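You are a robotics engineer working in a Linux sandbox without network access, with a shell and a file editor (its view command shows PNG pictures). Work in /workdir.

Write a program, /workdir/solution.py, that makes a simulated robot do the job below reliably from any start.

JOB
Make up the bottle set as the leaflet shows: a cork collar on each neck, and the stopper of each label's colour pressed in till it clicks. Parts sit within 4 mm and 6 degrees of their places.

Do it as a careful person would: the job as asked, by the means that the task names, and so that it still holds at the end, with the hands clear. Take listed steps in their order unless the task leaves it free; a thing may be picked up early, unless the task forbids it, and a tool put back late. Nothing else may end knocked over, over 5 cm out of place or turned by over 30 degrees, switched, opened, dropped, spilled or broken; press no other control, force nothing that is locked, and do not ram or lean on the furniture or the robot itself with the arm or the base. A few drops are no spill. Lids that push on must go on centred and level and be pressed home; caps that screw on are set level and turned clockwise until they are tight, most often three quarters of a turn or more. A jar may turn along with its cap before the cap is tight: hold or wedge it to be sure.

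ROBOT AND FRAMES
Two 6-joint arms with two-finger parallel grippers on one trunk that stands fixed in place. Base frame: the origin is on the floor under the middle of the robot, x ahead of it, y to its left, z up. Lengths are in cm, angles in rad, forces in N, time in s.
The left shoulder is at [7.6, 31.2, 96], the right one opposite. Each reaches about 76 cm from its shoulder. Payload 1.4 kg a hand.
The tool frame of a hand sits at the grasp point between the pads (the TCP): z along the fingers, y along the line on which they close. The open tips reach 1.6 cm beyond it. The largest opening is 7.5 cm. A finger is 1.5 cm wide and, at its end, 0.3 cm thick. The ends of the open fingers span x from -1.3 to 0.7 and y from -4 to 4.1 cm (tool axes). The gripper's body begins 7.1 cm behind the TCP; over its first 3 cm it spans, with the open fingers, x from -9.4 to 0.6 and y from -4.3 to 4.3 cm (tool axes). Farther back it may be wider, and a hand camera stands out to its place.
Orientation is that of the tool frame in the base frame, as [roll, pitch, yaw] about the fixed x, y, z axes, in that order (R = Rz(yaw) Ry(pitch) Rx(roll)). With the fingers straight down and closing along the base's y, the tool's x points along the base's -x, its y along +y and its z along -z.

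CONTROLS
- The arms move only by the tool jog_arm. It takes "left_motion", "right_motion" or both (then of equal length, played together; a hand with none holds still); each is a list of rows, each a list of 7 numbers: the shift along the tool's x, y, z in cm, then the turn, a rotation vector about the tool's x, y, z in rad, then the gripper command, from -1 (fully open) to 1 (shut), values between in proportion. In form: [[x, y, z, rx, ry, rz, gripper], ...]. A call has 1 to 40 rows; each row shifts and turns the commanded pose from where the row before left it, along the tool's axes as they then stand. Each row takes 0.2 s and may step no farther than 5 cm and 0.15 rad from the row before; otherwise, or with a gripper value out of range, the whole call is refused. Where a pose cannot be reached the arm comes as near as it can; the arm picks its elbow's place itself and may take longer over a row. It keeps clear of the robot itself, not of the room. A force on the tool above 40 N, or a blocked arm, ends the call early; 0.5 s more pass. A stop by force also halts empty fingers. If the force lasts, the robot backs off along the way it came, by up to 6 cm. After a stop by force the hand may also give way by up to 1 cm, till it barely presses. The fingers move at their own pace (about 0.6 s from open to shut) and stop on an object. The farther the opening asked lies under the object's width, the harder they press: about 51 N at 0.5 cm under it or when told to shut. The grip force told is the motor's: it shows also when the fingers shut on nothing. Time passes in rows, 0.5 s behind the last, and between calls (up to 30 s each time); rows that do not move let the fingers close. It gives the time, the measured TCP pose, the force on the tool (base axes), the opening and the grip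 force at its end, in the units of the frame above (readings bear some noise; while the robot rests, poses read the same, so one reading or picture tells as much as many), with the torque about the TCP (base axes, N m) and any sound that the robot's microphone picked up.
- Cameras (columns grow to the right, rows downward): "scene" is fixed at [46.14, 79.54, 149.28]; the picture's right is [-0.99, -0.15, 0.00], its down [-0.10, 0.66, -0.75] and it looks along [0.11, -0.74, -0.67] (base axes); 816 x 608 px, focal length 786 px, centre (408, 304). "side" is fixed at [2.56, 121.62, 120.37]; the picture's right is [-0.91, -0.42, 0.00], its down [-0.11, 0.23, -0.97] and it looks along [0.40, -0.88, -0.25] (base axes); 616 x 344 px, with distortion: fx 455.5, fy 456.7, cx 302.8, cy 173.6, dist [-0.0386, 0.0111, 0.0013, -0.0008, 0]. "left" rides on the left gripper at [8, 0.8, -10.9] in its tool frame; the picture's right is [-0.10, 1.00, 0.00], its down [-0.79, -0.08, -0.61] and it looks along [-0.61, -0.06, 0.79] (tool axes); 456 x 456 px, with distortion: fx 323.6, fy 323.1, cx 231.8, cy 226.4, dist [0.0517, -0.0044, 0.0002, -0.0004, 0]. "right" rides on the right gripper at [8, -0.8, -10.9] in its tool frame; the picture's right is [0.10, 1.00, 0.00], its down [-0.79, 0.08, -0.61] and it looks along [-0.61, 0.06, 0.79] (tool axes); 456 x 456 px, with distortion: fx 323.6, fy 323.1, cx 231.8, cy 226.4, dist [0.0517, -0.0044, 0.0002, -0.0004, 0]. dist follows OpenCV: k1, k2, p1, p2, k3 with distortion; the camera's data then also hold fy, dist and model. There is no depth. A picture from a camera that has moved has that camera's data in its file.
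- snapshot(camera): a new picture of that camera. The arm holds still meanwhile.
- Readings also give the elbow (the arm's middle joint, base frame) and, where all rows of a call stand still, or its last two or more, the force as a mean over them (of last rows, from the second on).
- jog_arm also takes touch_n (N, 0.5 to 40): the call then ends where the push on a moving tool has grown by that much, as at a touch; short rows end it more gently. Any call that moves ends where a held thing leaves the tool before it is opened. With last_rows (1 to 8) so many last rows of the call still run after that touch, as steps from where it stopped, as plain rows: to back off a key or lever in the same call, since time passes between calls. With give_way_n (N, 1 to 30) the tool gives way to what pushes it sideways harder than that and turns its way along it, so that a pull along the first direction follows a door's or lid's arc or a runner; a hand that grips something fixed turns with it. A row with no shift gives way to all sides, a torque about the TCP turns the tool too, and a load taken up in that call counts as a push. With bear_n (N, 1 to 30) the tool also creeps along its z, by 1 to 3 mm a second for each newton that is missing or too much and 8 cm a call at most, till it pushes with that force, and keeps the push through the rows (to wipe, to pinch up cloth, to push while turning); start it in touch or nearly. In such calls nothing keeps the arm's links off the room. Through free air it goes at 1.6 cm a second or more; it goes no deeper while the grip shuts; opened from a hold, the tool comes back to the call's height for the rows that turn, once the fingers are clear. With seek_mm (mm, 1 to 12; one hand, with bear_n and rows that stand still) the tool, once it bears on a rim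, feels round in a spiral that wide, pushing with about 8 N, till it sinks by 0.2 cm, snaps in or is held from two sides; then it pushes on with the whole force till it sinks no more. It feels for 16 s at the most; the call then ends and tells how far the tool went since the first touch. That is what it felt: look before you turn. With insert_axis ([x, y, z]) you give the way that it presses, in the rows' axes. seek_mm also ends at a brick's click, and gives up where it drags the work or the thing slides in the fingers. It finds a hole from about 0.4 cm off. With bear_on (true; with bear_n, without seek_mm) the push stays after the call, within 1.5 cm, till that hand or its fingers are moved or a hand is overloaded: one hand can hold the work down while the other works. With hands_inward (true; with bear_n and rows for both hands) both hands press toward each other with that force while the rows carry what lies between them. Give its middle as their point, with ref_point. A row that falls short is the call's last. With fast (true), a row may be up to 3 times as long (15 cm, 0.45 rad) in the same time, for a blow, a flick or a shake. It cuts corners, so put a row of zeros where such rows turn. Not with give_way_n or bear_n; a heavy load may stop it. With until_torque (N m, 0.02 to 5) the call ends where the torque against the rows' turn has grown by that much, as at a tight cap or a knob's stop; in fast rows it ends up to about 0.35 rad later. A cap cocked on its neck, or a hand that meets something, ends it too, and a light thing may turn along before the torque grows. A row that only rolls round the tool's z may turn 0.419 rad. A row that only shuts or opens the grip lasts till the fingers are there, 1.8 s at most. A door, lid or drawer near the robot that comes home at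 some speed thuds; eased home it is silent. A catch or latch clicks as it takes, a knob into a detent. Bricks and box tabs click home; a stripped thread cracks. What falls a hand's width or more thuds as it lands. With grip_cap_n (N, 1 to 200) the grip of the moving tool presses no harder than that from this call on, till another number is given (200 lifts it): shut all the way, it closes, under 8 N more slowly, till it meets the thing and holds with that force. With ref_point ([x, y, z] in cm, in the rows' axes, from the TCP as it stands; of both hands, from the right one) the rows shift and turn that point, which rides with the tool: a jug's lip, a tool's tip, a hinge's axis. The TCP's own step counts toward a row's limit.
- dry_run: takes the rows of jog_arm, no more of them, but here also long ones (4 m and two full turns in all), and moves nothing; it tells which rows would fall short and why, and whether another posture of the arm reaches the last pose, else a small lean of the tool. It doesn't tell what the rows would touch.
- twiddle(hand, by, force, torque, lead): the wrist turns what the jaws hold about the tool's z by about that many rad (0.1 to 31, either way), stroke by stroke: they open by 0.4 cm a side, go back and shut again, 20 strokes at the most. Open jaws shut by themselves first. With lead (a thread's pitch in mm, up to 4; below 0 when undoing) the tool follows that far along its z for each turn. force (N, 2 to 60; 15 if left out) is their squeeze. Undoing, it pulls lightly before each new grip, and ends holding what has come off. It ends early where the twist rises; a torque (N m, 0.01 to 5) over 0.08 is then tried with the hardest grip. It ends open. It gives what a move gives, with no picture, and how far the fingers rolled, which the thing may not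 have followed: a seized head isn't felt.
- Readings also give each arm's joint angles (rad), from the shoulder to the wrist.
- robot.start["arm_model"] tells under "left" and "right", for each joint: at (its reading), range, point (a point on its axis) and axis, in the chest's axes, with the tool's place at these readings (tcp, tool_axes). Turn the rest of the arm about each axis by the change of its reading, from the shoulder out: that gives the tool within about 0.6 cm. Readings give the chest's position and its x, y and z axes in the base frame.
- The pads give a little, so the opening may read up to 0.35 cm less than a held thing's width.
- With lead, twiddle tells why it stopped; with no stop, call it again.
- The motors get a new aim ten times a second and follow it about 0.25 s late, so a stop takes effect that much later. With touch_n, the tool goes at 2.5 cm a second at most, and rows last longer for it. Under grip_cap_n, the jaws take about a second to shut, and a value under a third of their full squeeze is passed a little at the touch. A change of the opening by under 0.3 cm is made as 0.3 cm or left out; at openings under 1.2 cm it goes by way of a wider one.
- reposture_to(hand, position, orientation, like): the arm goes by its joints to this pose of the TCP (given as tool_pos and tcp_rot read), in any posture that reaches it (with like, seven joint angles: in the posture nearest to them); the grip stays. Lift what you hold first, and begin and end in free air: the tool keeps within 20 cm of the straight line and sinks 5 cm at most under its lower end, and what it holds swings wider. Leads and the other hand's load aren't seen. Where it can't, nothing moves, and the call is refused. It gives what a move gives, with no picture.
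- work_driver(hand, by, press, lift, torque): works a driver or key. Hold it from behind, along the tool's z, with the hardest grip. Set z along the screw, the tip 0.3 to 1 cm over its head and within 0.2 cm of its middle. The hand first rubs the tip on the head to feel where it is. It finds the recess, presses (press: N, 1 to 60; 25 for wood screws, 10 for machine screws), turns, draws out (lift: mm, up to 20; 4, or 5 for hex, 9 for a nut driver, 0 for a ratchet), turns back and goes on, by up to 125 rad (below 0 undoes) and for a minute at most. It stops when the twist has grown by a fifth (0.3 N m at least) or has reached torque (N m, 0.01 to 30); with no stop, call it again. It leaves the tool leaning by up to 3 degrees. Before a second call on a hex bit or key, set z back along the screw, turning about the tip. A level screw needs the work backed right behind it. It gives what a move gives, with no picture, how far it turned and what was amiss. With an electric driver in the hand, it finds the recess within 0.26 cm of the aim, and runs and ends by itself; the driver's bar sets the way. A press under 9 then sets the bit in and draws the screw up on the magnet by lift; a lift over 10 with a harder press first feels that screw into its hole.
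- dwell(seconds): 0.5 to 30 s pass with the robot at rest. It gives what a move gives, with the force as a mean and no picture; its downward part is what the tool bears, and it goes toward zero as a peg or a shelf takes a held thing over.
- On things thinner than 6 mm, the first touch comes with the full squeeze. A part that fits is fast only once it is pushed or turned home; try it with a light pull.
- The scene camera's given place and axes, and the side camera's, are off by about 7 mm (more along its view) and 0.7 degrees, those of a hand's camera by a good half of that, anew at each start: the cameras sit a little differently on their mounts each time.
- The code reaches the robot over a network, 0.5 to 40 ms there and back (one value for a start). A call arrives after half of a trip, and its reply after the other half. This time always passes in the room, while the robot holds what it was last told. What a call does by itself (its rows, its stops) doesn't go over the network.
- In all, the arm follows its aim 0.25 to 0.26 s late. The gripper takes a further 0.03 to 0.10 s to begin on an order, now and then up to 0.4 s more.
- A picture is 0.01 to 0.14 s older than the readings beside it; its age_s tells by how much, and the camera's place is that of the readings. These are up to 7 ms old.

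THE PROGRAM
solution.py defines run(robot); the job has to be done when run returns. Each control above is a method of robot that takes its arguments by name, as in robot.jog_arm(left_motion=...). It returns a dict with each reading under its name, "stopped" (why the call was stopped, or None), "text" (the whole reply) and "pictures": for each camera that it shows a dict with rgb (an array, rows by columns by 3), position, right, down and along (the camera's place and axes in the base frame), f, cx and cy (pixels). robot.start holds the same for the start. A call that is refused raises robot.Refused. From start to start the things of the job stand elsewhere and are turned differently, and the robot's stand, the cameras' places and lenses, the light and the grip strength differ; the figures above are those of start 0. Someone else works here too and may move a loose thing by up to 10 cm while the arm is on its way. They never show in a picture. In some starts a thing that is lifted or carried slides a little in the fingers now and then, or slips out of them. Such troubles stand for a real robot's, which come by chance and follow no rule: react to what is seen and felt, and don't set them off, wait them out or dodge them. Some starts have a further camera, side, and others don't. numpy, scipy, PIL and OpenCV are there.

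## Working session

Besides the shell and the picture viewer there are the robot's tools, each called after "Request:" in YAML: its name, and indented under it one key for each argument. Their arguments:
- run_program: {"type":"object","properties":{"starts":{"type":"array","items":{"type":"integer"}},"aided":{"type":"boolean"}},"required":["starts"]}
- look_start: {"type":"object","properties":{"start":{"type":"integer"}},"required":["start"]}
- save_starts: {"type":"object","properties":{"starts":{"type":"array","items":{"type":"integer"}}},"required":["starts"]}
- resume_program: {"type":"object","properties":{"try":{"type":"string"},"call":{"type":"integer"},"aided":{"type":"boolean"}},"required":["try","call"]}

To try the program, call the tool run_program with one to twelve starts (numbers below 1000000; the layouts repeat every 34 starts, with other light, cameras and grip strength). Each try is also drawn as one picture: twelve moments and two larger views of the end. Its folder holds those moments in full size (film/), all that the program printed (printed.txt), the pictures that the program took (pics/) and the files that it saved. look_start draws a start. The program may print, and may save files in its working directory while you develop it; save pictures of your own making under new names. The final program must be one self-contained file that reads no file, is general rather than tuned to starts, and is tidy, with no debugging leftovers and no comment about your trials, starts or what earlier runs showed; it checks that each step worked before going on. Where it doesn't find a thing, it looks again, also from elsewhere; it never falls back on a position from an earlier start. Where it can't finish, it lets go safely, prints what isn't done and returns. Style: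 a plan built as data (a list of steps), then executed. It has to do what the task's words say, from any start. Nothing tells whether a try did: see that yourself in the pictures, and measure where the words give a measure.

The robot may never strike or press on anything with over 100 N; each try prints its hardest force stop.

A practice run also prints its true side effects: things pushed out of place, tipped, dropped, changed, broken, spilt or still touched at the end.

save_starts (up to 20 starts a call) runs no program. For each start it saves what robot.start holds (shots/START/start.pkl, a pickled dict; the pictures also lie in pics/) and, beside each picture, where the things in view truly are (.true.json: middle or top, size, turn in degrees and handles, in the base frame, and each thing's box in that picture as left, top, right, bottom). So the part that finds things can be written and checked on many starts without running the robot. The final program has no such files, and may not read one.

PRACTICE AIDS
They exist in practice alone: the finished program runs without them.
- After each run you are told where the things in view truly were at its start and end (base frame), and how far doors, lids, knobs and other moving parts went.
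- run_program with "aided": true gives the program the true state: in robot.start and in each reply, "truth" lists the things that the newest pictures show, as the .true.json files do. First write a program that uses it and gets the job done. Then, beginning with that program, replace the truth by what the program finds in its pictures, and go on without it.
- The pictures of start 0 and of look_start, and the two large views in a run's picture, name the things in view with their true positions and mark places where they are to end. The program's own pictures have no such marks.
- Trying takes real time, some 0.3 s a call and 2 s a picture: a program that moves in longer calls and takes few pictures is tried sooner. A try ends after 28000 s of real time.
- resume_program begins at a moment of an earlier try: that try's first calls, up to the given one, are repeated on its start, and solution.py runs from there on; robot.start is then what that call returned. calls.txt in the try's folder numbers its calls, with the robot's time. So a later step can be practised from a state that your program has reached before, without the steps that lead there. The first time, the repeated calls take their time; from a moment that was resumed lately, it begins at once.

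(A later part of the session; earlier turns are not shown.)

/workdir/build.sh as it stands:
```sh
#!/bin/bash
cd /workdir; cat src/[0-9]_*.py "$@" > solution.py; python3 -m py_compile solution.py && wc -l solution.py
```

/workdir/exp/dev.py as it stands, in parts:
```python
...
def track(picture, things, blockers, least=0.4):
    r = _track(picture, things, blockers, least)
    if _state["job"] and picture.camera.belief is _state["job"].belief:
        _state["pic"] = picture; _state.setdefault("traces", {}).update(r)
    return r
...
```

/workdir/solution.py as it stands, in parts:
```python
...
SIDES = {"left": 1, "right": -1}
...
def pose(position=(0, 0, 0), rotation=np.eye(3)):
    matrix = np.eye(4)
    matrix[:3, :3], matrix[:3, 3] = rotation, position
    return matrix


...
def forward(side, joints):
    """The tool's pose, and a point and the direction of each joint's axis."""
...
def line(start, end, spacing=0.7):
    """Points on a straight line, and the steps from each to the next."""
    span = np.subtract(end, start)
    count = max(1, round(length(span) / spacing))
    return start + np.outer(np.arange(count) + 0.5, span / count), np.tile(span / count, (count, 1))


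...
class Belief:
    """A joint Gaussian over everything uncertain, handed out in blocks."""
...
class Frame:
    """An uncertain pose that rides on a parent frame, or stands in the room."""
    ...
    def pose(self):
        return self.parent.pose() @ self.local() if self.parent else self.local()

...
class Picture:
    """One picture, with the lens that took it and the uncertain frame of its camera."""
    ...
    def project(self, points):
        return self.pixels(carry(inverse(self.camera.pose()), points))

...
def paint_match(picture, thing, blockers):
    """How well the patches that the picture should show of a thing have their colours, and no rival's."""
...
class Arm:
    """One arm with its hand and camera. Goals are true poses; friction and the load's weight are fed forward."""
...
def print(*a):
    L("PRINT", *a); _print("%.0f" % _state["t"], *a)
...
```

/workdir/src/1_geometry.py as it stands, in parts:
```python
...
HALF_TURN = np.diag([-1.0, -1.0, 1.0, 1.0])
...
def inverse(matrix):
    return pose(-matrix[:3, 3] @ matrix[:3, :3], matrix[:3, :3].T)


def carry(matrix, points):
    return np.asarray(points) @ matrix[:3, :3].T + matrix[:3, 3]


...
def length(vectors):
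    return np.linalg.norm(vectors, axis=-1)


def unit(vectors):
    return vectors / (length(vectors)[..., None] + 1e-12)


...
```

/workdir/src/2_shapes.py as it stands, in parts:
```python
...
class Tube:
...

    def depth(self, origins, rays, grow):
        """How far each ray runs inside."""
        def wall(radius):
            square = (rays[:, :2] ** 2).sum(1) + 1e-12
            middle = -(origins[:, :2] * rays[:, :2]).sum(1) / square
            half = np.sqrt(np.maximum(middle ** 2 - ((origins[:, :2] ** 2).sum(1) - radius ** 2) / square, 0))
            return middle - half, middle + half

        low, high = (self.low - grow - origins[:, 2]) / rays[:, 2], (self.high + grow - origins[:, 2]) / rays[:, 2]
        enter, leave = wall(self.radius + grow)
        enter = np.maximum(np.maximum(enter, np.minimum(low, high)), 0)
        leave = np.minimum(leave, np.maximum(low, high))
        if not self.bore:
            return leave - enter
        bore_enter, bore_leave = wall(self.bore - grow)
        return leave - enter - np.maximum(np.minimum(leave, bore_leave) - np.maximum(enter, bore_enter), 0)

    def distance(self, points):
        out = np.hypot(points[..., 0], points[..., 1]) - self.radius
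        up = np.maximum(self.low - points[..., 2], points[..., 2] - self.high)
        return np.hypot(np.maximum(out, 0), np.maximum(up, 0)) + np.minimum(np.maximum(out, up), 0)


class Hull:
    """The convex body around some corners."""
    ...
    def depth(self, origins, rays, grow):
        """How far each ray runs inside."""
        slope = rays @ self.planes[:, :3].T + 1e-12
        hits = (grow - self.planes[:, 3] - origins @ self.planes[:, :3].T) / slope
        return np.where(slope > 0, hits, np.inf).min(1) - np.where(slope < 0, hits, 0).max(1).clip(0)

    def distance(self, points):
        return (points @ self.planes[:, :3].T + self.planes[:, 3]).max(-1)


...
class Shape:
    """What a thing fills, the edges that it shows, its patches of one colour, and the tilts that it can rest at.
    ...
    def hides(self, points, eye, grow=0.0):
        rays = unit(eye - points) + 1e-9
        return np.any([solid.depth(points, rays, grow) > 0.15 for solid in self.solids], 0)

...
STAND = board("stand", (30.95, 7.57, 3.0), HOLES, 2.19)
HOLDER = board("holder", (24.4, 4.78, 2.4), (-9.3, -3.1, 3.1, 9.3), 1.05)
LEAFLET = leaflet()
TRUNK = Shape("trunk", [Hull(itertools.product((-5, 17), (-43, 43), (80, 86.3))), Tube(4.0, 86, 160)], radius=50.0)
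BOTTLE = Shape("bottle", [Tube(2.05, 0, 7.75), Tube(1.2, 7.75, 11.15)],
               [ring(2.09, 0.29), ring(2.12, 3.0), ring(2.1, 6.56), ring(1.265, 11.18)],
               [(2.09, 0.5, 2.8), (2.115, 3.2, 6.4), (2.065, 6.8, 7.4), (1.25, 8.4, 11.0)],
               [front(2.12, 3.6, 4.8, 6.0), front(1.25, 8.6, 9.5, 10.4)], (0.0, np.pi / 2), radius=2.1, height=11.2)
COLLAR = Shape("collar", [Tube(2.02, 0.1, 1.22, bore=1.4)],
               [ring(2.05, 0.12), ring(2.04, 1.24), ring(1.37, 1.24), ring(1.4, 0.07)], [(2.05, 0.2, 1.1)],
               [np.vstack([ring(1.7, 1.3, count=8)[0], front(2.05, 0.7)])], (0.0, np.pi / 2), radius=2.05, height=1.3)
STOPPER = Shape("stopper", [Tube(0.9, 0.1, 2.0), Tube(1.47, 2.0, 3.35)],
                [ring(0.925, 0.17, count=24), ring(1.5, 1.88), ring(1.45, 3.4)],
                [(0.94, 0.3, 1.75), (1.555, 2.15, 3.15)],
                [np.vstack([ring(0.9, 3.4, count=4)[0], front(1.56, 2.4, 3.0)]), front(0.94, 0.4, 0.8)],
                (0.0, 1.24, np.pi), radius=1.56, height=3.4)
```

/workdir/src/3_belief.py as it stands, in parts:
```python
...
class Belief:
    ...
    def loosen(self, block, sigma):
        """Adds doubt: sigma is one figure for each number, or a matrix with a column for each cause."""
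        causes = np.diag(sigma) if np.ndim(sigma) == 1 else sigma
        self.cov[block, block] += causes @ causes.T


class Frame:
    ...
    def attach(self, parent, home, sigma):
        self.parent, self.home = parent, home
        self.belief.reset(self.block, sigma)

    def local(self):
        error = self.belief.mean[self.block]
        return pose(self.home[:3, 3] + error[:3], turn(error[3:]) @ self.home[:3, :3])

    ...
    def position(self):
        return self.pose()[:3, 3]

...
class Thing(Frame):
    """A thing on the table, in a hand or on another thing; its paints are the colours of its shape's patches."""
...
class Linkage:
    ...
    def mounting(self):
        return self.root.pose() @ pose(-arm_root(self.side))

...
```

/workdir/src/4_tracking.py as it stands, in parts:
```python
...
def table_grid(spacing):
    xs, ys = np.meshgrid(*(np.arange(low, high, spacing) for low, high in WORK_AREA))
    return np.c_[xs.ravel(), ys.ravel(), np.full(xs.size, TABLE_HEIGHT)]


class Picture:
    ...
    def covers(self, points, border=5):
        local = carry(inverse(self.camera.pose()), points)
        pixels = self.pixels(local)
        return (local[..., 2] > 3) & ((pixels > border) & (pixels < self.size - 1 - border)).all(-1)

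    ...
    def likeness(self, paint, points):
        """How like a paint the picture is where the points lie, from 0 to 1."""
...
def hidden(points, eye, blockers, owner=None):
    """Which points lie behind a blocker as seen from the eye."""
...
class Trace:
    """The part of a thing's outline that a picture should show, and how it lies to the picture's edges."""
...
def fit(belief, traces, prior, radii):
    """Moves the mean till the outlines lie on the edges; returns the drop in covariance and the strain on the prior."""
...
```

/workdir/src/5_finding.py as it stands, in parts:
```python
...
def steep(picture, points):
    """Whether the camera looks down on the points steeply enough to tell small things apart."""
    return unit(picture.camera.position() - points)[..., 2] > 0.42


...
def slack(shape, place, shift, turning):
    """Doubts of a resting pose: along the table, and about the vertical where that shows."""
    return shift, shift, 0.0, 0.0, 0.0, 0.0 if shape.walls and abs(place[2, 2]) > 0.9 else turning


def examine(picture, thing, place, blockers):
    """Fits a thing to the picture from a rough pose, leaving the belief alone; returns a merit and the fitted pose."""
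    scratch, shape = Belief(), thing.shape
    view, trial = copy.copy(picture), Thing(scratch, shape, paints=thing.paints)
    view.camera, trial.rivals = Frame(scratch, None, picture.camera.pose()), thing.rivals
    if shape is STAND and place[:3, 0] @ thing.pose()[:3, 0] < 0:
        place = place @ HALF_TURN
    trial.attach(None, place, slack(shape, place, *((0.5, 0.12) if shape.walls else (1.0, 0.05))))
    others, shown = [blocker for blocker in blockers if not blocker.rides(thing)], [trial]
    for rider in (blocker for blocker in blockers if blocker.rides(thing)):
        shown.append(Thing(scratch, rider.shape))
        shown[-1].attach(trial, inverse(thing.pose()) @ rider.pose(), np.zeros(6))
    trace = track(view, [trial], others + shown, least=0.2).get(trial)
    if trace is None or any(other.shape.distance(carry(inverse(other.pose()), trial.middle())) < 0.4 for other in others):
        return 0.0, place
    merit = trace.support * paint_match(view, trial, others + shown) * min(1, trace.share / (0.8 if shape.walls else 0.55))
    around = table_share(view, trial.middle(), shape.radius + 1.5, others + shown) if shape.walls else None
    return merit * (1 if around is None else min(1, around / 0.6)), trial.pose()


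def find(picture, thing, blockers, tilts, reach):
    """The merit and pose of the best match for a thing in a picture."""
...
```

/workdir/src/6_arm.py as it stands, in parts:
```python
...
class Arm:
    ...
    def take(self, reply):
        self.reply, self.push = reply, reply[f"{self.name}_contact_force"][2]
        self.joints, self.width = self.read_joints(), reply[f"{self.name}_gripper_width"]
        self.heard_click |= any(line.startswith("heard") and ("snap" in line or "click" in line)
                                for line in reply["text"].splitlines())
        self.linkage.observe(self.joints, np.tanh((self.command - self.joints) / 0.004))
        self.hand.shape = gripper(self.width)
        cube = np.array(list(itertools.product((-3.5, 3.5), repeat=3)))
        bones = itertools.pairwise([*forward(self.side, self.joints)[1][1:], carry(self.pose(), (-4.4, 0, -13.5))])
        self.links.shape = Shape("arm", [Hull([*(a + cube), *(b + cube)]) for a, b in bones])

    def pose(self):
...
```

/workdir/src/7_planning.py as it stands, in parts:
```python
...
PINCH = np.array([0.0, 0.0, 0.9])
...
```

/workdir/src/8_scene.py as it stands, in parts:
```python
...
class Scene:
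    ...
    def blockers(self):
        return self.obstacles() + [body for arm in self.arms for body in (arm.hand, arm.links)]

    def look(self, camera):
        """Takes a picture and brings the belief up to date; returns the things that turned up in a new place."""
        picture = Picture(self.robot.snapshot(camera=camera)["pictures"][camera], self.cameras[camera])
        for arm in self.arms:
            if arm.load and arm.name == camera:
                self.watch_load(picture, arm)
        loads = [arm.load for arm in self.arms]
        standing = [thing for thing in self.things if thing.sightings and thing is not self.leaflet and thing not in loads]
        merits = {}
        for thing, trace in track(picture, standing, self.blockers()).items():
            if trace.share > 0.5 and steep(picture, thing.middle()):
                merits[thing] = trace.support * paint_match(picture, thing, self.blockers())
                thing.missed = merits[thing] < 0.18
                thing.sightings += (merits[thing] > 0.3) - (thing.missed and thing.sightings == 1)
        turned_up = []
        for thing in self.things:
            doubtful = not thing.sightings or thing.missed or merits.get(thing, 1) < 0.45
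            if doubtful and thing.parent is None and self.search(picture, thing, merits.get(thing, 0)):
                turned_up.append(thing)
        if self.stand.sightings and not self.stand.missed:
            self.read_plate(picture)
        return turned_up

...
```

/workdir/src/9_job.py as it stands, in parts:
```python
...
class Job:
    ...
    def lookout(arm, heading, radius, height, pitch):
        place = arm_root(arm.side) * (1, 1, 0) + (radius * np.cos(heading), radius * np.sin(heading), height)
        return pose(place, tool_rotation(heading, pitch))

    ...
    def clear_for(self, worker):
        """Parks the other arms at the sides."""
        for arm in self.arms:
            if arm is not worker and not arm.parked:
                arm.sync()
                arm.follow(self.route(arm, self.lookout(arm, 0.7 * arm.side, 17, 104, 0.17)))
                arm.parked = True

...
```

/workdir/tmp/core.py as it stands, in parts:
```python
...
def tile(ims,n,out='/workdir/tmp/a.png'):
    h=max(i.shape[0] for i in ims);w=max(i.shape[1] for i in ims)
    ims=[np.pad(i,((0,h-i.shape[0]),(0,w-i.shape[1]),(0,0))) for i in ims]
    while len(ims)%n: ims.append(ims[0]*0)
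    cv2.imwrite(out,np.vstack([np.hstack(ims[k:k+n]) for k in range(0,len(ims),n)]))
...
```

```bash
cd /workdir; python3 - <<'E'
p='src/8_scene.py';s=open(p).read()
s=s.replace("merits[thing] = trace.support * paint_match(picture, thing, self.blockers())","merits[thing] = float(trace.support * paint_match(picture, thing, self.blockers()))")
open(p,'w').write(s)
E
./build.sh exp/dev.py; cat runs/012_start11/log.txt; cat runs/012_start11/calls.txt | cut -c1-150; python3 -m pyflakes solution.py 2>&1 | head
```

```text
1809 solution.py
   8.2 look 1 scene  NEW stand[43.46 20.74 75.5 ] leaflet[66.74 13.44 87.22] greenB[32.   35.88 79.6 ] brownB[55.16 34.7  79.6 ] blueB[38.14 53.7  79.6 ] redS[51.69  6.06 75.7 ] blackS[54.73 20.92 75.7 ] yellowS[ 53.14 -13.36  75.7 ] C0[57.44 13.9  74.65]
  21.8 look 2 left  NEW C1[ 28.57 -13.96  74.65]
1 0.9 s reposture_to
2 3.9 s jog_arm
3 4.7 s reposture_to
4 8.2 s jog_arm
5 8.3 s snapshot
6 21.8 s jog_arm
7 21.8 s snapshot
8 27.3 s jog_arm
9 27.4 s snapshot
python3.13: No module named pyflakes
```

Request:
run_program:
  starts: [11]
  aided: true

```text
start 11: the program crashed; ended at 197 s after 141 calls; force stops 0; side effects: trial bottle blue is still touched; picture: runs/013_start11/film.png
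truly, at the start (base frame, cm): bottle stand middle [43.7, 20.4, 75.5], turned -88.0 degrees; green trial bottle middle [32.2, 35.5, 79.6], turned -21.0 degrees; cork neck collar middle [32.1, 4.8, 74.6], turned -8.0 degrees; brown trial bottle middle [55.3, 34.4, 79.6], turned -48.0 degrees; cork neck collar middle [40.0, -10.9, 74.6], turned -157.0 degrees; blue trial bottle middle [38.3, 53.3, 79.6], turned -25.0 degrees; cork neck collar middle [28.8, -14.4, 74.6], turned -3.0 degrees; clear trial bottle middle [32.1, 20.9, 79.6], turned 133.0 degrees; cork neck collar middle [57.6, 13.6, 74.6], turned 34.0 degrees; red trial stopper middle [51.9, 5.8, 75.7], turned 178.0 degrees; black trial stopper middle [54.9, 20.6, 75.7], turned 150.0 degrees; white trial stopper middle [27.5, 28.2, 75.7], turned 171.0 degrees; yellow trial stopper middle [53.4, -13.7, 75.7], turned 103.0 degrees; stopper holder middle [40.0, -3.5, 75.2], turned -90.0 degrees
truly, at the end (base frame, cm): bottle stand middle [43.6, 20.4, 75.5], turned -88.0 degrees; green trial bottle middle [32.2, 35.5, 79.6], turned -21.0 degrees; cork neck collar middle [32.1, 4.8, 74.6], turned -8.0 degrees; brown trial bottle middle [55.3, 34.4, 79.6], turned -48.0 degrees; cork neck collar middle [40.0, -10.9, 74.6], turned -157.0 degrees; blue trial bottle middle [40.0, 16.5, 95.5], turned -67.0 degrees; cork neck collar middle [28.8, -14.4, 74.6], turned -3.0 degrees; clear trial bottle middle [44.0, 8.9, 80.4], turned 125.0 degrees; cork neck collar middle [57.6, 13.6, 74.6], turned 34.0 degrees; red trial stopper middle [51.9, 5.8, 75.7], turned 178.0 degrees; black trial stopper middle [54.9, 20.6, 75.7], turned 150.0 degrees; white trial stopper middle [27.5, 28.2, 75.7], turned 171.0 degrees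; yellow trial stopper middle [53.4, -13.7, 75.7], turned 103.0 degrees; stopper holder middle [40.0, -3.5, 75.2], turned -90.0 degrees; leaflet middle [76.3, 14.0, 87.3], turned -86.0 degrees
Traceback (most recent call last):
  File "solution.py", line 1806, in run
    _run(robot)
    ~~~~^^^^^^^
  File "solution.py", line 1725, in run
    job.execute(plan)
    ~~~~~~~~~~~^^^^^^
  File "solution.py", line 1716, in execute
    self.pursue(step, plan)
    ~~~~~~~~~~~^^^^^^^^^^^^
  File "solution.py", line 1694, in pursue
    self.set_down(step.part, self.next_visit(step, (1, 2))) if giving_up else self.attempt(step)
                                                                              ~~~~~~~~~~~~^^^^^^
  File "solution.py", line 1680, in attempt
    self.seat(step, visit)
    ~~~~~~~~~^^^^^^^^^^^^^
  File "solution.py", line 1632, in seat
    self.come_to(visit, step.base)
    ~~~~~~~~~~~~^^^^^^^^^^^^^^^^^^
  File "solution.py", line 1542, in come_to
    self.check(visit.arm, thing)
    ~~~~~~~~~~^^^^^^^^^^^^^^^^^^
  File "solution.py", line 1509, in check
    for moved in self.scene.look(arm.name):
                 ~~~~~~~~~~~~~~~^^^^^^^^^^
  File "solution.py", line 1748, in g
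    if after: after(self, r, *a, **k)
              ~~~~~^^^^^^^^^^^^^^^^^^
  File "solution.py", line 1766, in _looked
    L("look %d %s" % (_state["n"], camera), " ".join("%s:%.2f%s" % (_short(t), tr.support, "!" * t.missed) for t, tr in traces.items() if tr.share > 0.3),
                                            ~~~~~~~~^^^^^^^^^^^^^^^^^^^^^^^^^^^^^^^^^^^^^^^^^^^^^^^^^^^^^^^^^^^^^^^^^^^^^^^^^^^^^^^^^^^^^^^^^^^^^^^^^^^^^
  File "solution.py", line 1766, in <genexpr>
    L("look %d %s" % (_state["n"], camera), " ".join("%s:%.2f%s" % (_short(t), tr.support, "!" * t.missed) for t, tr in traces.items() if tr.share > 0.3),
                                                                                           ~~~~^~~~~~~~~~
TypeError: can't multiply sequence by non-int of type 'numpy.bool'
```

```bash
cd /workdir; sed -i 's/"!" \* t.missed/"!" * int(t.missed)/' exp/dev.py; cut -c1-260 runs/013_start11/log.txt
```

```text
   8.2 look 1 scene  NEW stand[43.46 20.74 75.5 ] leaflet[66.74 13.44 87.22] greenB[32.   35.88 79.6 ] brownB[55.16 34.7  79.6 ] blueB[38.14 53.7  79.6 ] redS[51.69  6.06 75.7 ] blackS[54.73 20.92 75.7 ] yellowS[ 53.14 -13.36  75.7 ] C0[57.44 13.9  74.65]
  21.5 look 2 left  NEW C1[ 28.56 -13.97  74.65]
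  27.0 look 3 left blackS:0.70 C0:0.88 
  34.2 look 4 right greenB:0.82 blueB:0.68 NEW clearB[32.17 20.95 79.6 ] whiteS[27.62 28.12 75.7 ]
  39.6 look 5 right yellowS:0.70 
  45.9 look 6 left yellowS:0.75 NEW holder[39.93 -3.54 75.2 ] C2[ 39.92 -10.93  74.65]
  50.7 look 7 scene stand:0.89 holder:0.27 greenB:0.89 brownB:0.91 blueB:0.87 redS:0.83 blackS:0.83 whiteS:0.47 yellowS:0.75 C0:0.88 C2:0.01 NEW C2[57.06 14.59 76.05]tilt90 C3[20.55 30.74 76.05]tilt90
  60.5 look 8 right greenB:0.86 whiteS:0.63 
  64.7 look 9 scene stand:0.90 holder:0.30 greenB:0.89 brownB:0.91 blueB:0.86 redS:0.82 blackS:0.83 whiteS:0.36 yellowS:0.74 C2:0.65 C3:0.45 
  70.1 look 10 left  
  78.7 look 11 right  
  81.1 look 12 right stand:0.94 brownB:0.85 
  84.1 look 13 right  
  86.4 look 14 right  
  88.8 look 15 right  
  91.6 look 16 right  
  98.3 look 17 left brownB:0.83 blackS:0.59 
 100.8 look 18 left  
 103.3 look 19 left C1:0.91 
 106.0 look 20 left  
 110.5 look 21 scene stand:0.91 holder:0.27 greenB:0.89 brownB:0.91 blueB:0.86 redS:0.83 blackS:0.83 whiteS:0.46 yellowS:0.75 C2:0.66 C3:0.45 
 116.3 look 22 right  
 123.4 look 23 left brownB:0.81 
 125.9 look 24 left redS:0.80 
 128.4 look 25 left C1:0.84 
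 131.1 look 26 left  
 137.8 look 27 right  
 140.1 look 28 right redS:0.50 
 142.5 look 29 right  
 145.3 look 30 right  
 145.3 SURVEY plate 2.14 stand yaw -88 stand[43.67 20.33]*4 holder[39.89 -3.6 ]*1 leaflet[66.92 13.02]*1 greenB[32.23 35.5 ]*6 brownB[55.41 34.28]*6 blueB[38.41 53.32]*4 clearB[32.04 20.87]*1 redS[51.86  5.64]*5 blackS[54.93 20.5 ]*5 whiteS[27.49 28.09]*2 yell
 149.7 VISIT stand the clear bottle in its hole left take pitch 15 cost 0.0 open 6.4 at [32.04 20.87 74.  ] q [ 0.36  0.18  2.38  0.3   1.59 -0.03] cpu 34
 153.0 look 31 left holder:0.96 brownB:0.89 yellowS:0.70 
 156.2      glide err [-0.16  0.05  0.09] 0.5deg F [ 0.4 -1.1  3. ]
 156.2 look 32 left whiteS:0.47 
 157.7      glide err [-0.04  0.12 -0.04] 0.2deg F [ 0.4 -1.1  3.1]
 159.1      set_opening off  F [ 0.  -0.9  3.6] c-q [ -4  13  19 -22 -12 -10] arg 0 w 4.11
 161.8      glide err [ 0.12  0.26 -0.02] 0.3deg F [-0.4  0.3 -4.3]
 161.8 look 33 left holder:0.95 brownB:0.88 yellowS:0.75 
 161.8      hold [-0.06  0.    0.85] pitch 15.0 w 4.11
 161.8 VISIT stand the clear bottle in its hole left held pitch 15 cost 0.0 open 6.4 at [43.96  8.98 74.8 ] q [ 0.52  0.67  1.6   0.58  1.59 -0.01] cpu 35
 164.5 look 34 left holder:0.92 blackS:0.68 yellowS:0.76 
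 164.5      hold [-0.06  0.    0.85] pitch 15.0 w 4.11
 167.0      glide err [-0.04 -0.17  0.33] 0.4deg F [0.5 0.9 1.5] off [ 0.2  -0.02  3.33]
 167.0 look 35 left holder:0.95 yellowS:0.78 C0:0.89 C2:0.02! 
 167.0      hold [-0.06  0.    0.85] pitch 15.0 w 4.11
 172.4      line_up off [0.3  0.3  3.27] F [-0.3  0.3 -1.5] c-q [  5  -7   5 -13   0  -4] w 4.11
 172.4       miss [-0.11 -0.04]
 174.4      sink off [-0.05 -0.13  1.29] F [-2.4  2.1 -0.3] c-q [ 2 20 -3  6 -3 -3] w 4.11
 175.9      glide err [ 0.01 -0.06  0.23] 0.2deg F [ 0.3 -0.1  2.3] off [0.07 0.02 0.13]
 177.3      press off [ 0.07 -0.03 -0.02] F [ 2.6 -1.5  5. ] c-q [  2  24  18 -11   2   4] arg 4 w 4.11
 178.4      ease off [0.   0.04 0.02] F [ 0.9 -1.2  1.4] c-q [ 1  2  6 -9  0 -2] w 4.11
 179.8      set_opening off  F [ 2.3 -2.3  0.9] c-q [  1   1   7 -10  -1  -4] arg 6.4 w 6.4
 182.2      glide err [-0.04 -0.07 -0.65] 0.8deg F [-1.4  0.6 -4. ]
 182.2 look 36 left holder:0.88 blackS:0.64 yellowS:0.84 
 182.2 VISIT stand the blue bottle in its hole left take pitch 15 cost 0.0 open 6.4 at [38.39 53.33 74.  ] q [-0.62  0.56  1.82  0.48  1.63  0.03] cpu 37
 186.5 look 37 left  
 189.0      glide err [0.09 0.04 0.43] 0.2deg F [0.8 0.1 3.4]
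 189.0 look 38 left  
 190.2      glide err [0.03 0.06 0.09] 0.3deg F [ 0.3 -1.3  2.5]
 191.6      set_opening off  F [ 0.4 -0.9  5.5] c-q [ -9  22  13 -17  -8 -10] arg 0 w 4.11
 193.9      glide err [-0.18  0.1  -0.62] 0.5deg F [-0.9  0.1 -5.1]
 193.9 look 39 left  
 193.9      hold [0.11 0.   0.95] pitch 15.4 w 4.07
 193.9 VISIT stand the blue bottle in its hole left held pitch 15 cost 0.1 open 6.4 at [43.75 16.57 74.8 ] q [0.36 0.56 1.79 0.53 1.69 0.34] cpu 37
```

```bash
cd /workdir; cat > tmp/ov.py <<'E'
import sys,cv2,numpy as np,glob
d=glob.glob('/workdir/runs/'+sys.argv[1]+'*')[0] if '_' in sys.argv[1] else None
ims=[cv2.imread('%s/o%03d.jpg'%(d,int(k))) for k in sys.argv[2:]]
n=1 if len(ims)==1 else 2 if len(ims)<=4 else 3
h=max(i.shape[0] for i in ims);w=max(i.shape[1] for i in ims)
ims=[np.pad(i,((0,h-i.shape[0]),(0,w-i.shape[1]),(0,0))) for i in ims]
while len(ims)%n: ims.append(ims[0]*0)
M=np.vstack([np.hstack(ims[k:k+n]) for k in range(0,len(ims),n)]);s=min(1,1600/M.shape[1])
cv2.imwrite('/workdir/tmp/a.png',cv2.resize(M,None,fx=s,fy=s,interpolation=cv2.INTER_AREA))
E
python3 tmp/ov.py 013_start11 2 7 31 35
```

```text
(no output)
```

View /workdir/tmp/a.png

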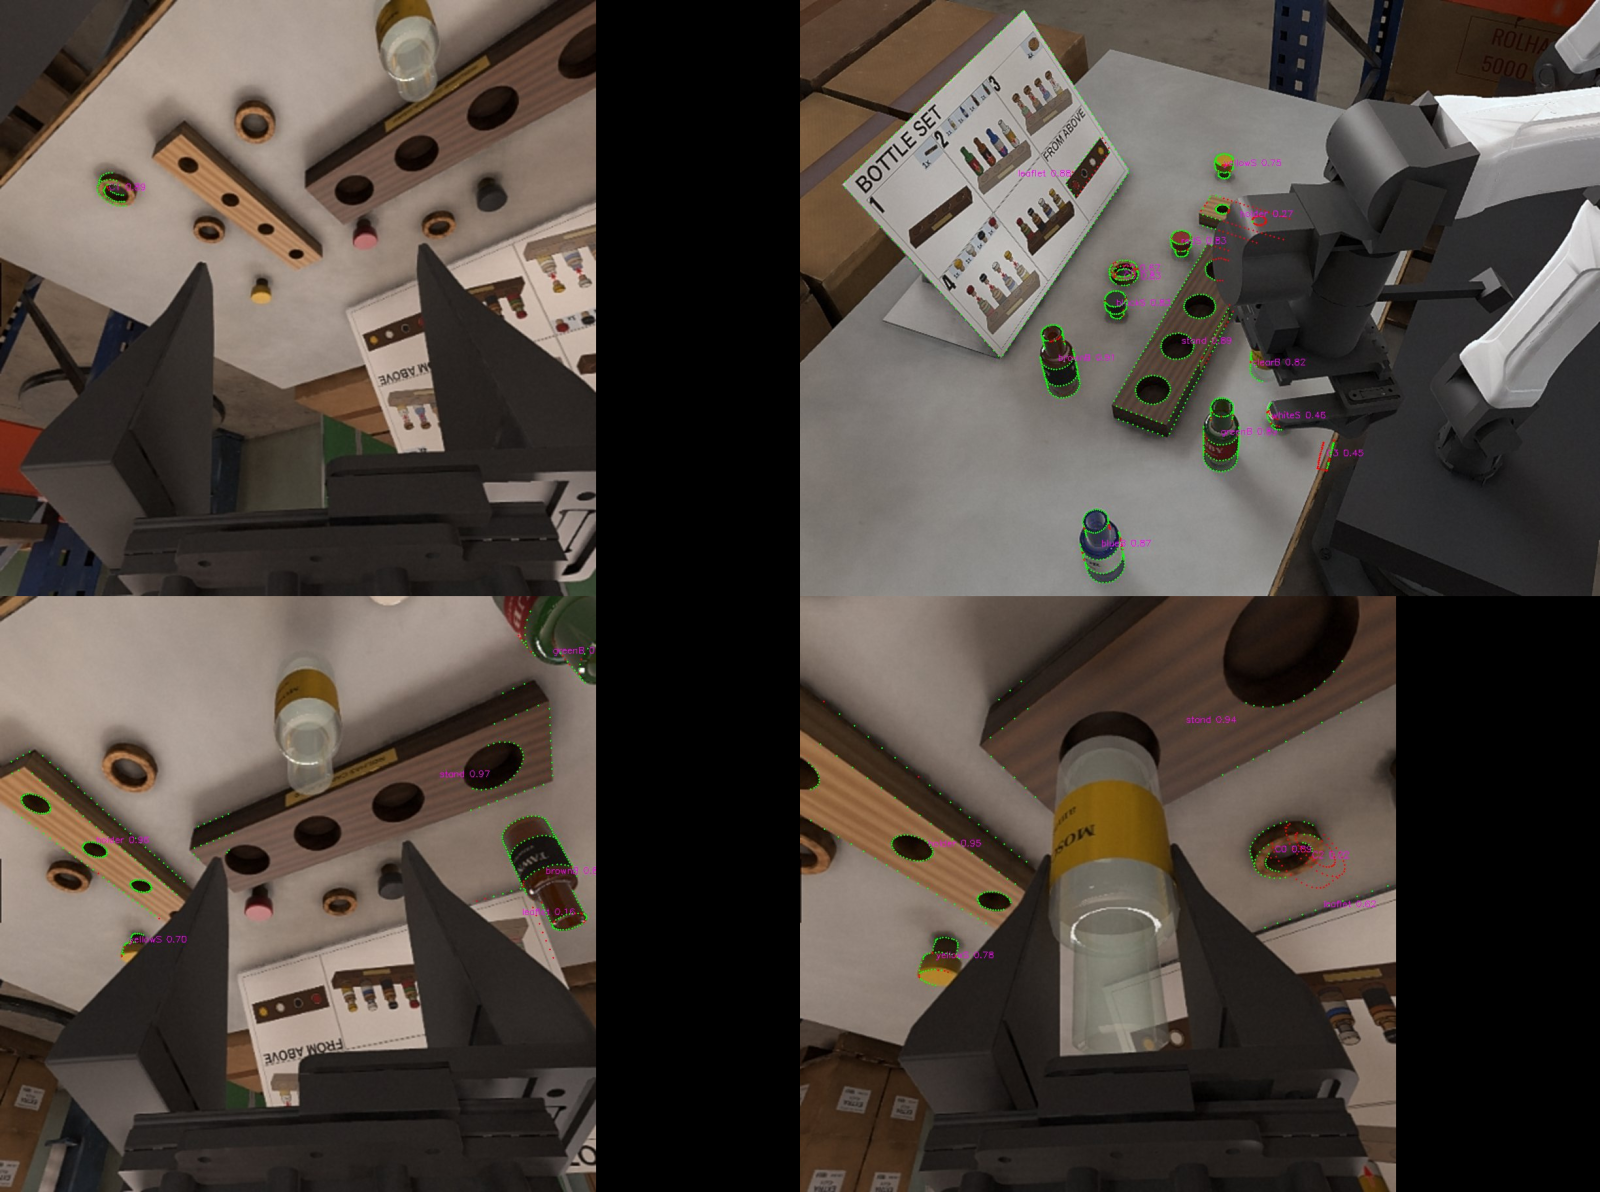

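```bash
cd /workdir; export OMP_NUM_THREADS=1 OPENBLAS_NUM_THREADS=1; grep -n -i "park" runs/006_start12/solution.py | head; cd tmp; cat > t10.py <<'E'
from core import *
ims=[]
for st in (11,3,5,14):
    s=pickle.load(open(f'../shots/{st}/start.pkl','rb'));d=s['pictures']['scene']
    class R: start=s
    b=Belief();u,_,v=np.linalg.svd(np.c_[d['right'],d['down'],d['along']]);c=Frame(b,None,pose(d['position'],u@v),[.7]*3+[.01]*3);p=Picture(d,c)
    im=p.rgb[...,::-1].copy();print(st,d['position'])
    for n in SIDES:
        a=Arm(R,b,n);T,pts,dirs=forward(a.side,a.joints)
        for q,dd in zip(pts,dirs):
            u=p.project(np.array([q-10*dd,q,q+10*dd])).round().astype(int);cv2.line(im,tuple(u[1]),tuple(u[2]),(0,0,255),1);cv2.line(im,tuple(u[1]),tuple(u[0]),(255,0,0),1);cv2.circle(im,tuple(u[1]),3,(0,255,0),-1)
    ims.append(im)
tile(ims,2)
E
python3 t10.py
```

```text
11 [ 13.26  81.19 158.18]
3 [  5.47 -36.05 169.59]
5 [ 70.77  68.63 150.58]
14 [ 77.54 -63.05 148.99]
```

View /workdir/tmp/a.png

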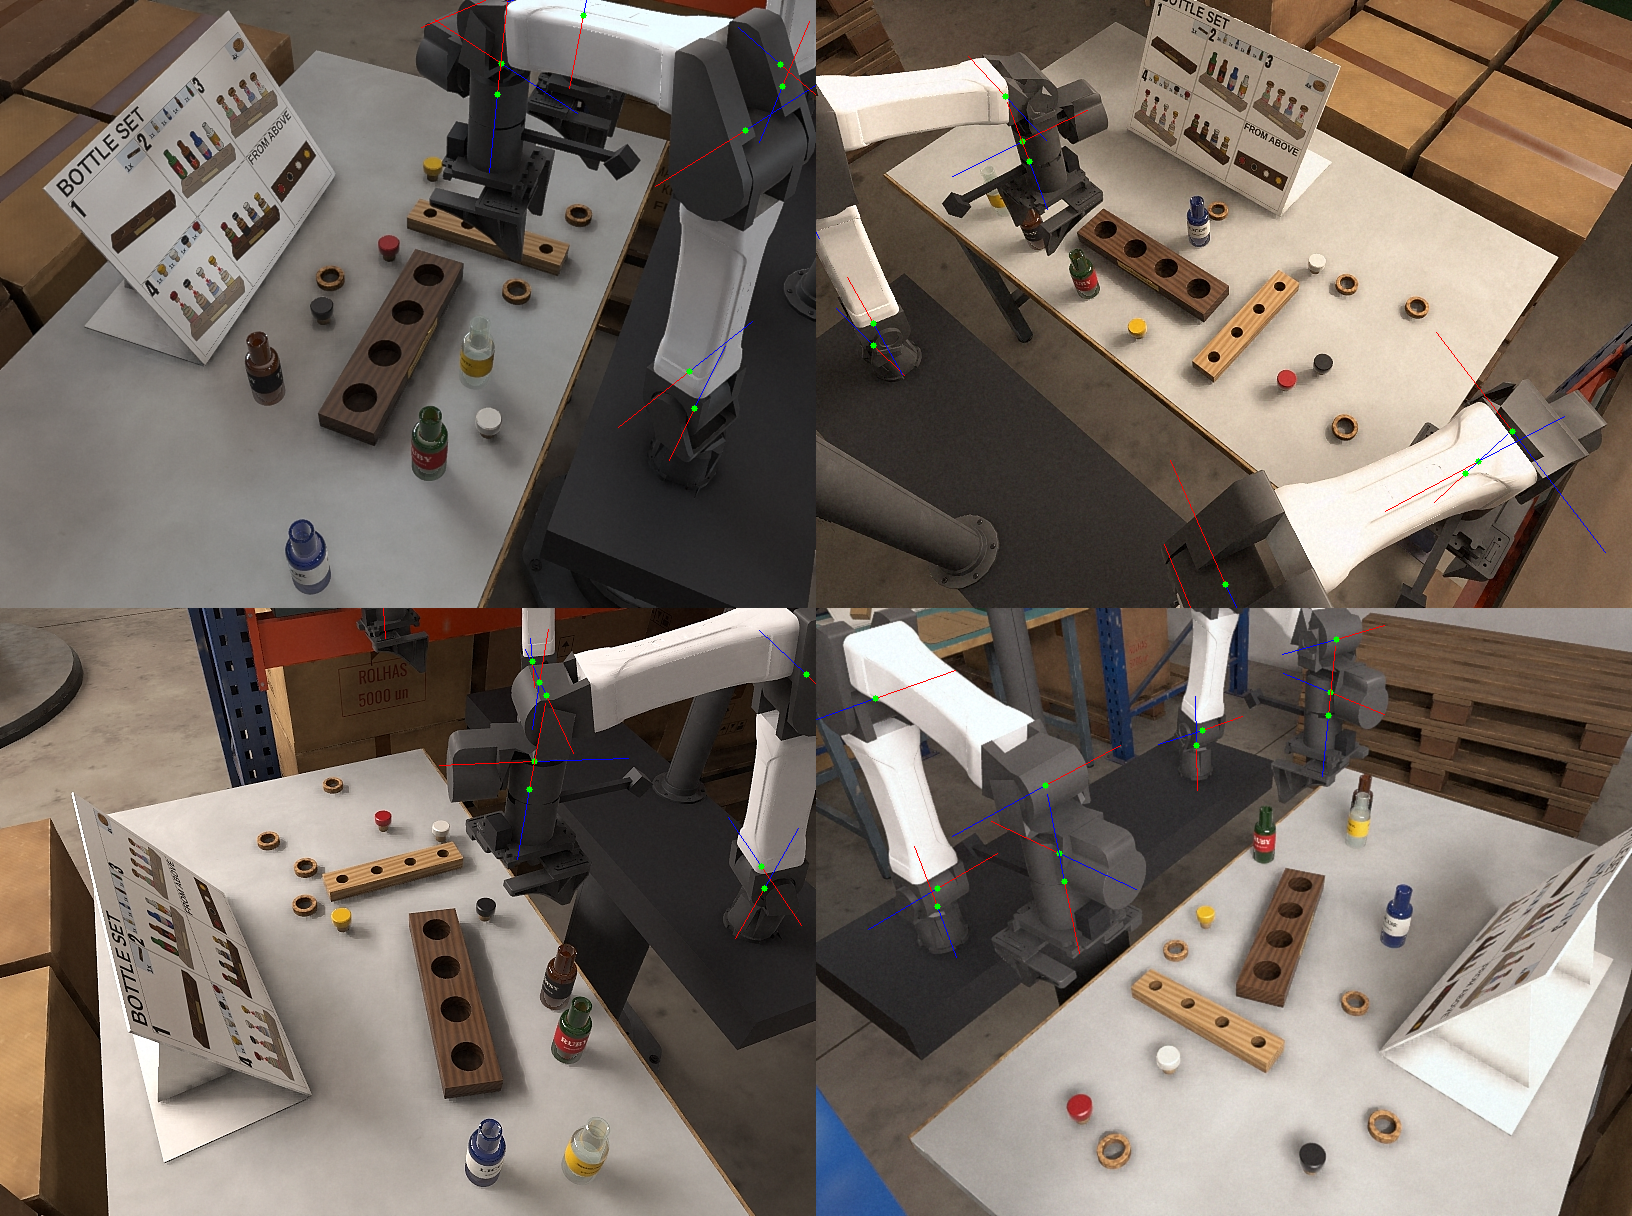

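```bash
cd /workdir; export OMP_NUM_THREADS=1 OPENBLAS_NUM_THREADS=1; python3 - <<'E'
def sub(p,*pairs):
    s=open(p).read()
    for a,b in pairs:
        assert a in s,(p,a)
        s=s.replace(a,b)
    open(p,'w').write(s)
open('/workdir/tmp/sub.py','w').write('''def sub(p,*pairs):
    p='/workdir/'+p;s=open(p).read()
    for a,b in pairs:
        assert a in s,(p,a)
        s=s.replace(a,b)
    open(p,'w').write(s)
''')
sub('src/2_shapes.py',
('''    def depth(self, origins, rays, grow):
        """How far each ray runs inside."""
        def wall''','''    def depth(self, origins, rays, grow):
        """The share of each ray that runs inside."""
        def wall'''),
("leave = np.minimum(leave, np.maximum(low, high))","leave = np.minimum(np.minimum(leave, np.maximum(low, high)), 1)"),
('''"""How far each ray runs inside."""''','''"""The share of each ray that runs inside."""'''),
("np.where(slope > 0, hits, np.inf).min(1) -","np.where(slope > 0, hits, 1).min(1).clip(max=1) -"),
('''        rays = unit(eye - points) + 1e-9
        return np.any([solid.depth(points, rays, grow) > 0.15 for solid in self.solids], 0)''','''        rays = eye - points + 1e-9
        return np.max([solid.depth(points, rays, grow) for solid in self.solids], 0) * length(rays) > 0.15'''))
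sub('src/6_arm.py',
('''        cube = np.array(list(itertools.product((-3.5, 3.5), repeat=3)))
        bones = itertools.pairwise([*forward(self.side, self.joints)[1][1:], carry(self.pose(), (-4.4, 0, -13.5))])
        self.links.shape = Shape("arm", [Hull([*(a + cube), *(b + cube)]) for a, b in bones])
''','''        self.links.shape = self.outline_links()

    def outline_links(self):
        """The room that the links, the wrist's motor and the camera's rod take up."""
        _, points, directions = forward(self.side, self.joints)
        points = carry(self.linkage.mounting(), points)
        palm, lens = carry(self.pose(), [(-4.4, 0, -13), (9, 0, -12)])
        bones = [(a, b, 4.2) for a, b in itertools.pairwise([*points[1:], palm])]
        bones += [(points[4], points[4] + 6.5 * self.side * directions[4], 3.5), (palm, lens, 1.6)]
        cube = np.array(list(itertools.product((-1, 1), repeat=3)))
        return Shape("arm", [Hull([*(a + half * cube), *(b + half * cube)]) for a, b, half in bones])
'''))
sub('src/9_job.py',("self.lookout(arm, 0.7 * arm.side, 17, 104, 0.17)","self.lookout(arm, 1.4 * arm.side, 17, 102, 0.1)"))
E
cat > src/8_scene.py <<'E'
# ------------------------------------------------------------------ the scene

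SET = (("green", "red"), ("brown", "black"), ("blue", "white"), ("clear", "yellow"))  # glass and label, from the left


class Scene:
    """All that is known of the table, kept up to date from pictures."""

    def __init__(self, robot):
        self.robot, self.belief = robot, Belief()
        belief, pictures = self.belief, robot.start["pictures"]
        self.arms = [Arm(robot, belief, name) for name in SIDES]
        fixed = pictures["scene"]
        axes = Rotation.from_matrix(np.c_[fixed["right"], fixed["down"], fixed["along"]]).as_matrix()
        self.cameras = {arm.name: arm.camera for arm in self.arms}
        self.cameras["scene"] = Frame(belief, None, pose(fixed["position"], axes), [0.7] * 3 + [0.01] * 3)
        self.trunk, self.leaflet = Thing(belief, TRUNK), Thing(belief, LEAFLET, paints=("ink", "white"))
        self.stand = Thing(belief, STAND, paints=("dark wood", "hollow", "table"))
        self.holder = Thing(belief, HOLDER, paints=("pale wood", "hollow", "table"))
        self.bottles = [Thing(belief, BOTTLE, glass, (label, glass)) for glass, label in SET]
        self.stoppers = [Thing(belief, STOPPER, label, (label, "cork")) for _, label in SET]
        self.collars = [Thing(belief, COLLAR, "cork", ("cork",)) for _ in SET]
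        for kind in (self.bottles, self.stoppers):
            for thing in kind:
                thing.rivals = [other.paints for other in kind if other is not thing]
        self.things = [self.stand, self.holder, self.leaflet, *self.bottles, *self.stoppers, *self.collars]
        self.plate_evidence, self.thorough, self.footprints = 0.0, False, []
        for arm in self.arms:
            track(Picture(pictures[arm.name], arm.camera), [arm.hand], [])

    def obstacles(self):
        return [thing for thing in self.things if thing.sightings] + [self.trunk]

    def blockers(self, picture):
        links = [arm.links for arm in self.arms if arm.camera is not picture.camera]
        return self.obstacles() + [arm.hand for arm in self.arms] + links

    def look(self, camera):
        """Takes a picture and brings the belief up to date; returns the things that turned up in a new place."""
        picture = Picture(self.robot.snapshot(camera=camera)["pictures"][camera], self.cameras[camera])
        for arm in self.arms:
            if arm.load and arm.name == camera:
                self.watch_load(picture, arm)
        loads = [arm.load for arm in self.arms]
        standing = [thing for thing in self.things if thing.sightings and thing is not self.leaflet and thing not in loads]
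        merits = {}
        for thing, trace in track(picture, standing, self.blockers(picture)).items():
            if trace.share > 0.5 and steep(picture, thing.middle()):
                merits[thing] = float(trace.support * paint_match(picture, thing, self.blockers(picture)))
                thing.missed = merits[thing] < 0.18
                thing.sightings += (merits[thing] > 0.3) - (thing.missed and thing.sightings == 1)
        turned_up = []
        for thing in self.things:
            doubtful = not thing.sightings or thing.missed or merits.get(thing, 1) < 0.45
            if doubtful and thing.parent is None and self.search(picture, thing, merits.get(thing, 0)):
                turned_up.append(thing)
        if self.stand.sightings and not self.stand.missed:
            self.read_plate(picture)
        return turned_up

    def watch_load(self, picture, arm):
        """Finds how the part now sits between the fingers, where it may have slid."""
        part, down = arm.load, -arm.pose()[2, :3]
        swing = np.r_[np.cross(Y, part.local()[:3, 3] - PINCH), Y]
        for slide, angle in ((0.08, 0.012), (0.6, 0.15)):
            self.belief.loosen(part.block, np.c_[np.r_[down * slide, 0, 0, 0], np.r_[X * slide / 3, 0, 0, 0], swing * angle])
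            trace = track(picture, [part], self.blockers(picture)).get(part)
            part.missed = trace is None or trace.support < 0.4
            if not part.missed:
                return

    def search(self, picture, thing, merit_now):
        """Looks for a thing that is not where it was; tells whether it turned up somewhere else."""
        known = thing.sightings or thing.missed
        blockers = [blocker for blocker in self.blockers(picture) if blocker is not thing and not blocker.missed]
        tilts = thing.shape.tilts if known or self.thorough else thing.shape.tilts[:1]
        merit, place = find(picture, thing, blockers, tilts, 15.0 if thing.sightings else np.inf)
        if merit < max(0.36 if self.thorough else 0.45, merit_now + 0.15):
            return False
        step = inverse(thing.pose()) @ place
        moved = not thing.sightings or length(step[:3, 3]) > 0.7 or step[2, 2] < 0.95
        doubts = slack(thing.shape, place, 5.0, 0.3) if thing is not self.leaflet else (5, 5, 1, 0.04, 0.04, 0.3)
        thing.attach(None, place, doubts)
        thing.sightings, thing.missed = 1 if moved else thing.sightings, False
        drop = fit(self.belief, [Trace(picture, thing, blockers + [thing])], self.belief.mean.copy(), (2, 2))[0]
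        self.belief.cov = self.belief.cov - drop
        if thing is self.stand and moved:
            self.plate_evidence = min(self.plate_evidence, 0.1)
        return moved

    def read_plate(self, picture):
        """Weighs which long side of the stand bears the brass plate, and keeps that side toward the stand's -y."""
        place, eye, blockers = self.stand.pose(), picture.camera.position(), self.blockers(picture)
        for sign in (1, -1):
            middle, ends = (carry(place, [(x, -3.85 * sign, z) for x in xs for z in (1.1, 1.5, 1.9)])
                            for xs in ((-4, -3, -1.5, 0, 1.5, 3, 4), (-12, -9, -7, 7, 9, 12)))
            middle, ends = (points[picture.covers(points) & ~hidden(points, eye, blockers, self.stand)]
                            for points in (middle, ends))
            squareness = -sign * unit(eye - place[:3, 3]) @ place[:3, 1]
            if len(middle) >= 9 and len(ends) >= 6 and squareness > 0.2:
                brass = picture.likeness("brass", middle).mean() - picture.likeness("brass", ends).mean()
                self.plate_evidence += sign * (brass - 0.2) * min(1, squareness / 0.4)
        if self.plate_evidence < 0:
            self.stand.home, self.plate_evidence = self.stand.home @ HALF_TURN, -self.plate_evidence

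    def lose(self, thing):
        """Gives up the pose of a thing, but keeps its last place to search from."""
        thing.attach(None, thing.pose(), np.zeros(6))
        thing.sightings, thing.missed = 0, True

    def free_places(self):
        """Places that must be on the table, because they lie amid things that stood on it; the handiest come first."""
        planes, grid = ConvexHull(self.footprints).equations, table_grid(5.0)[:, :2]
        grid = grid[(grid @ planes[:, :2].T + planes[:, 2]).max(1) < -1.5]
        return grid[np.argsort(length((grid - (38, 0)) * (1, 1.3)))]


E
python3 - <<'E'
import sys;sys.path.insert(0,'/workdir/tmp')
from sub import sub
sub('src/5_finding.py',
('''    if trace is None or any(other.shape.distance(carry(inverse(other.pose()), trial.middle())) < 0.4 for other in others):
        return 0.0, place
''','''    if trace is None or any(clashes(trial, other, view.camera.position()) for other in others):
        return 0.0, place
'''),
('''def examine(''','''def clashes(thing, other, eye):
    """Whether a thing would stand in another, or be one with a thing of its kind as the eye sees them."""
    lines_of_sight = unit(np.array([thing.middle(), other.middle()]) - eye) * length(thing.middle() - eye)
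    return (other.shape.distance(carry(inverse(other.pose()), thing.middle())) < 0.4
            or (other.shape is thing.shape and length(lines_of_sight[0] - lines_of_sight[1]) < thing.shape.radius))


def examine('''))
sub('exp/dev.py',("self.blockers())","self.blockers(pic))"))
E
./build.sh exp/dev.py
```

```text
1825 solution.py
```

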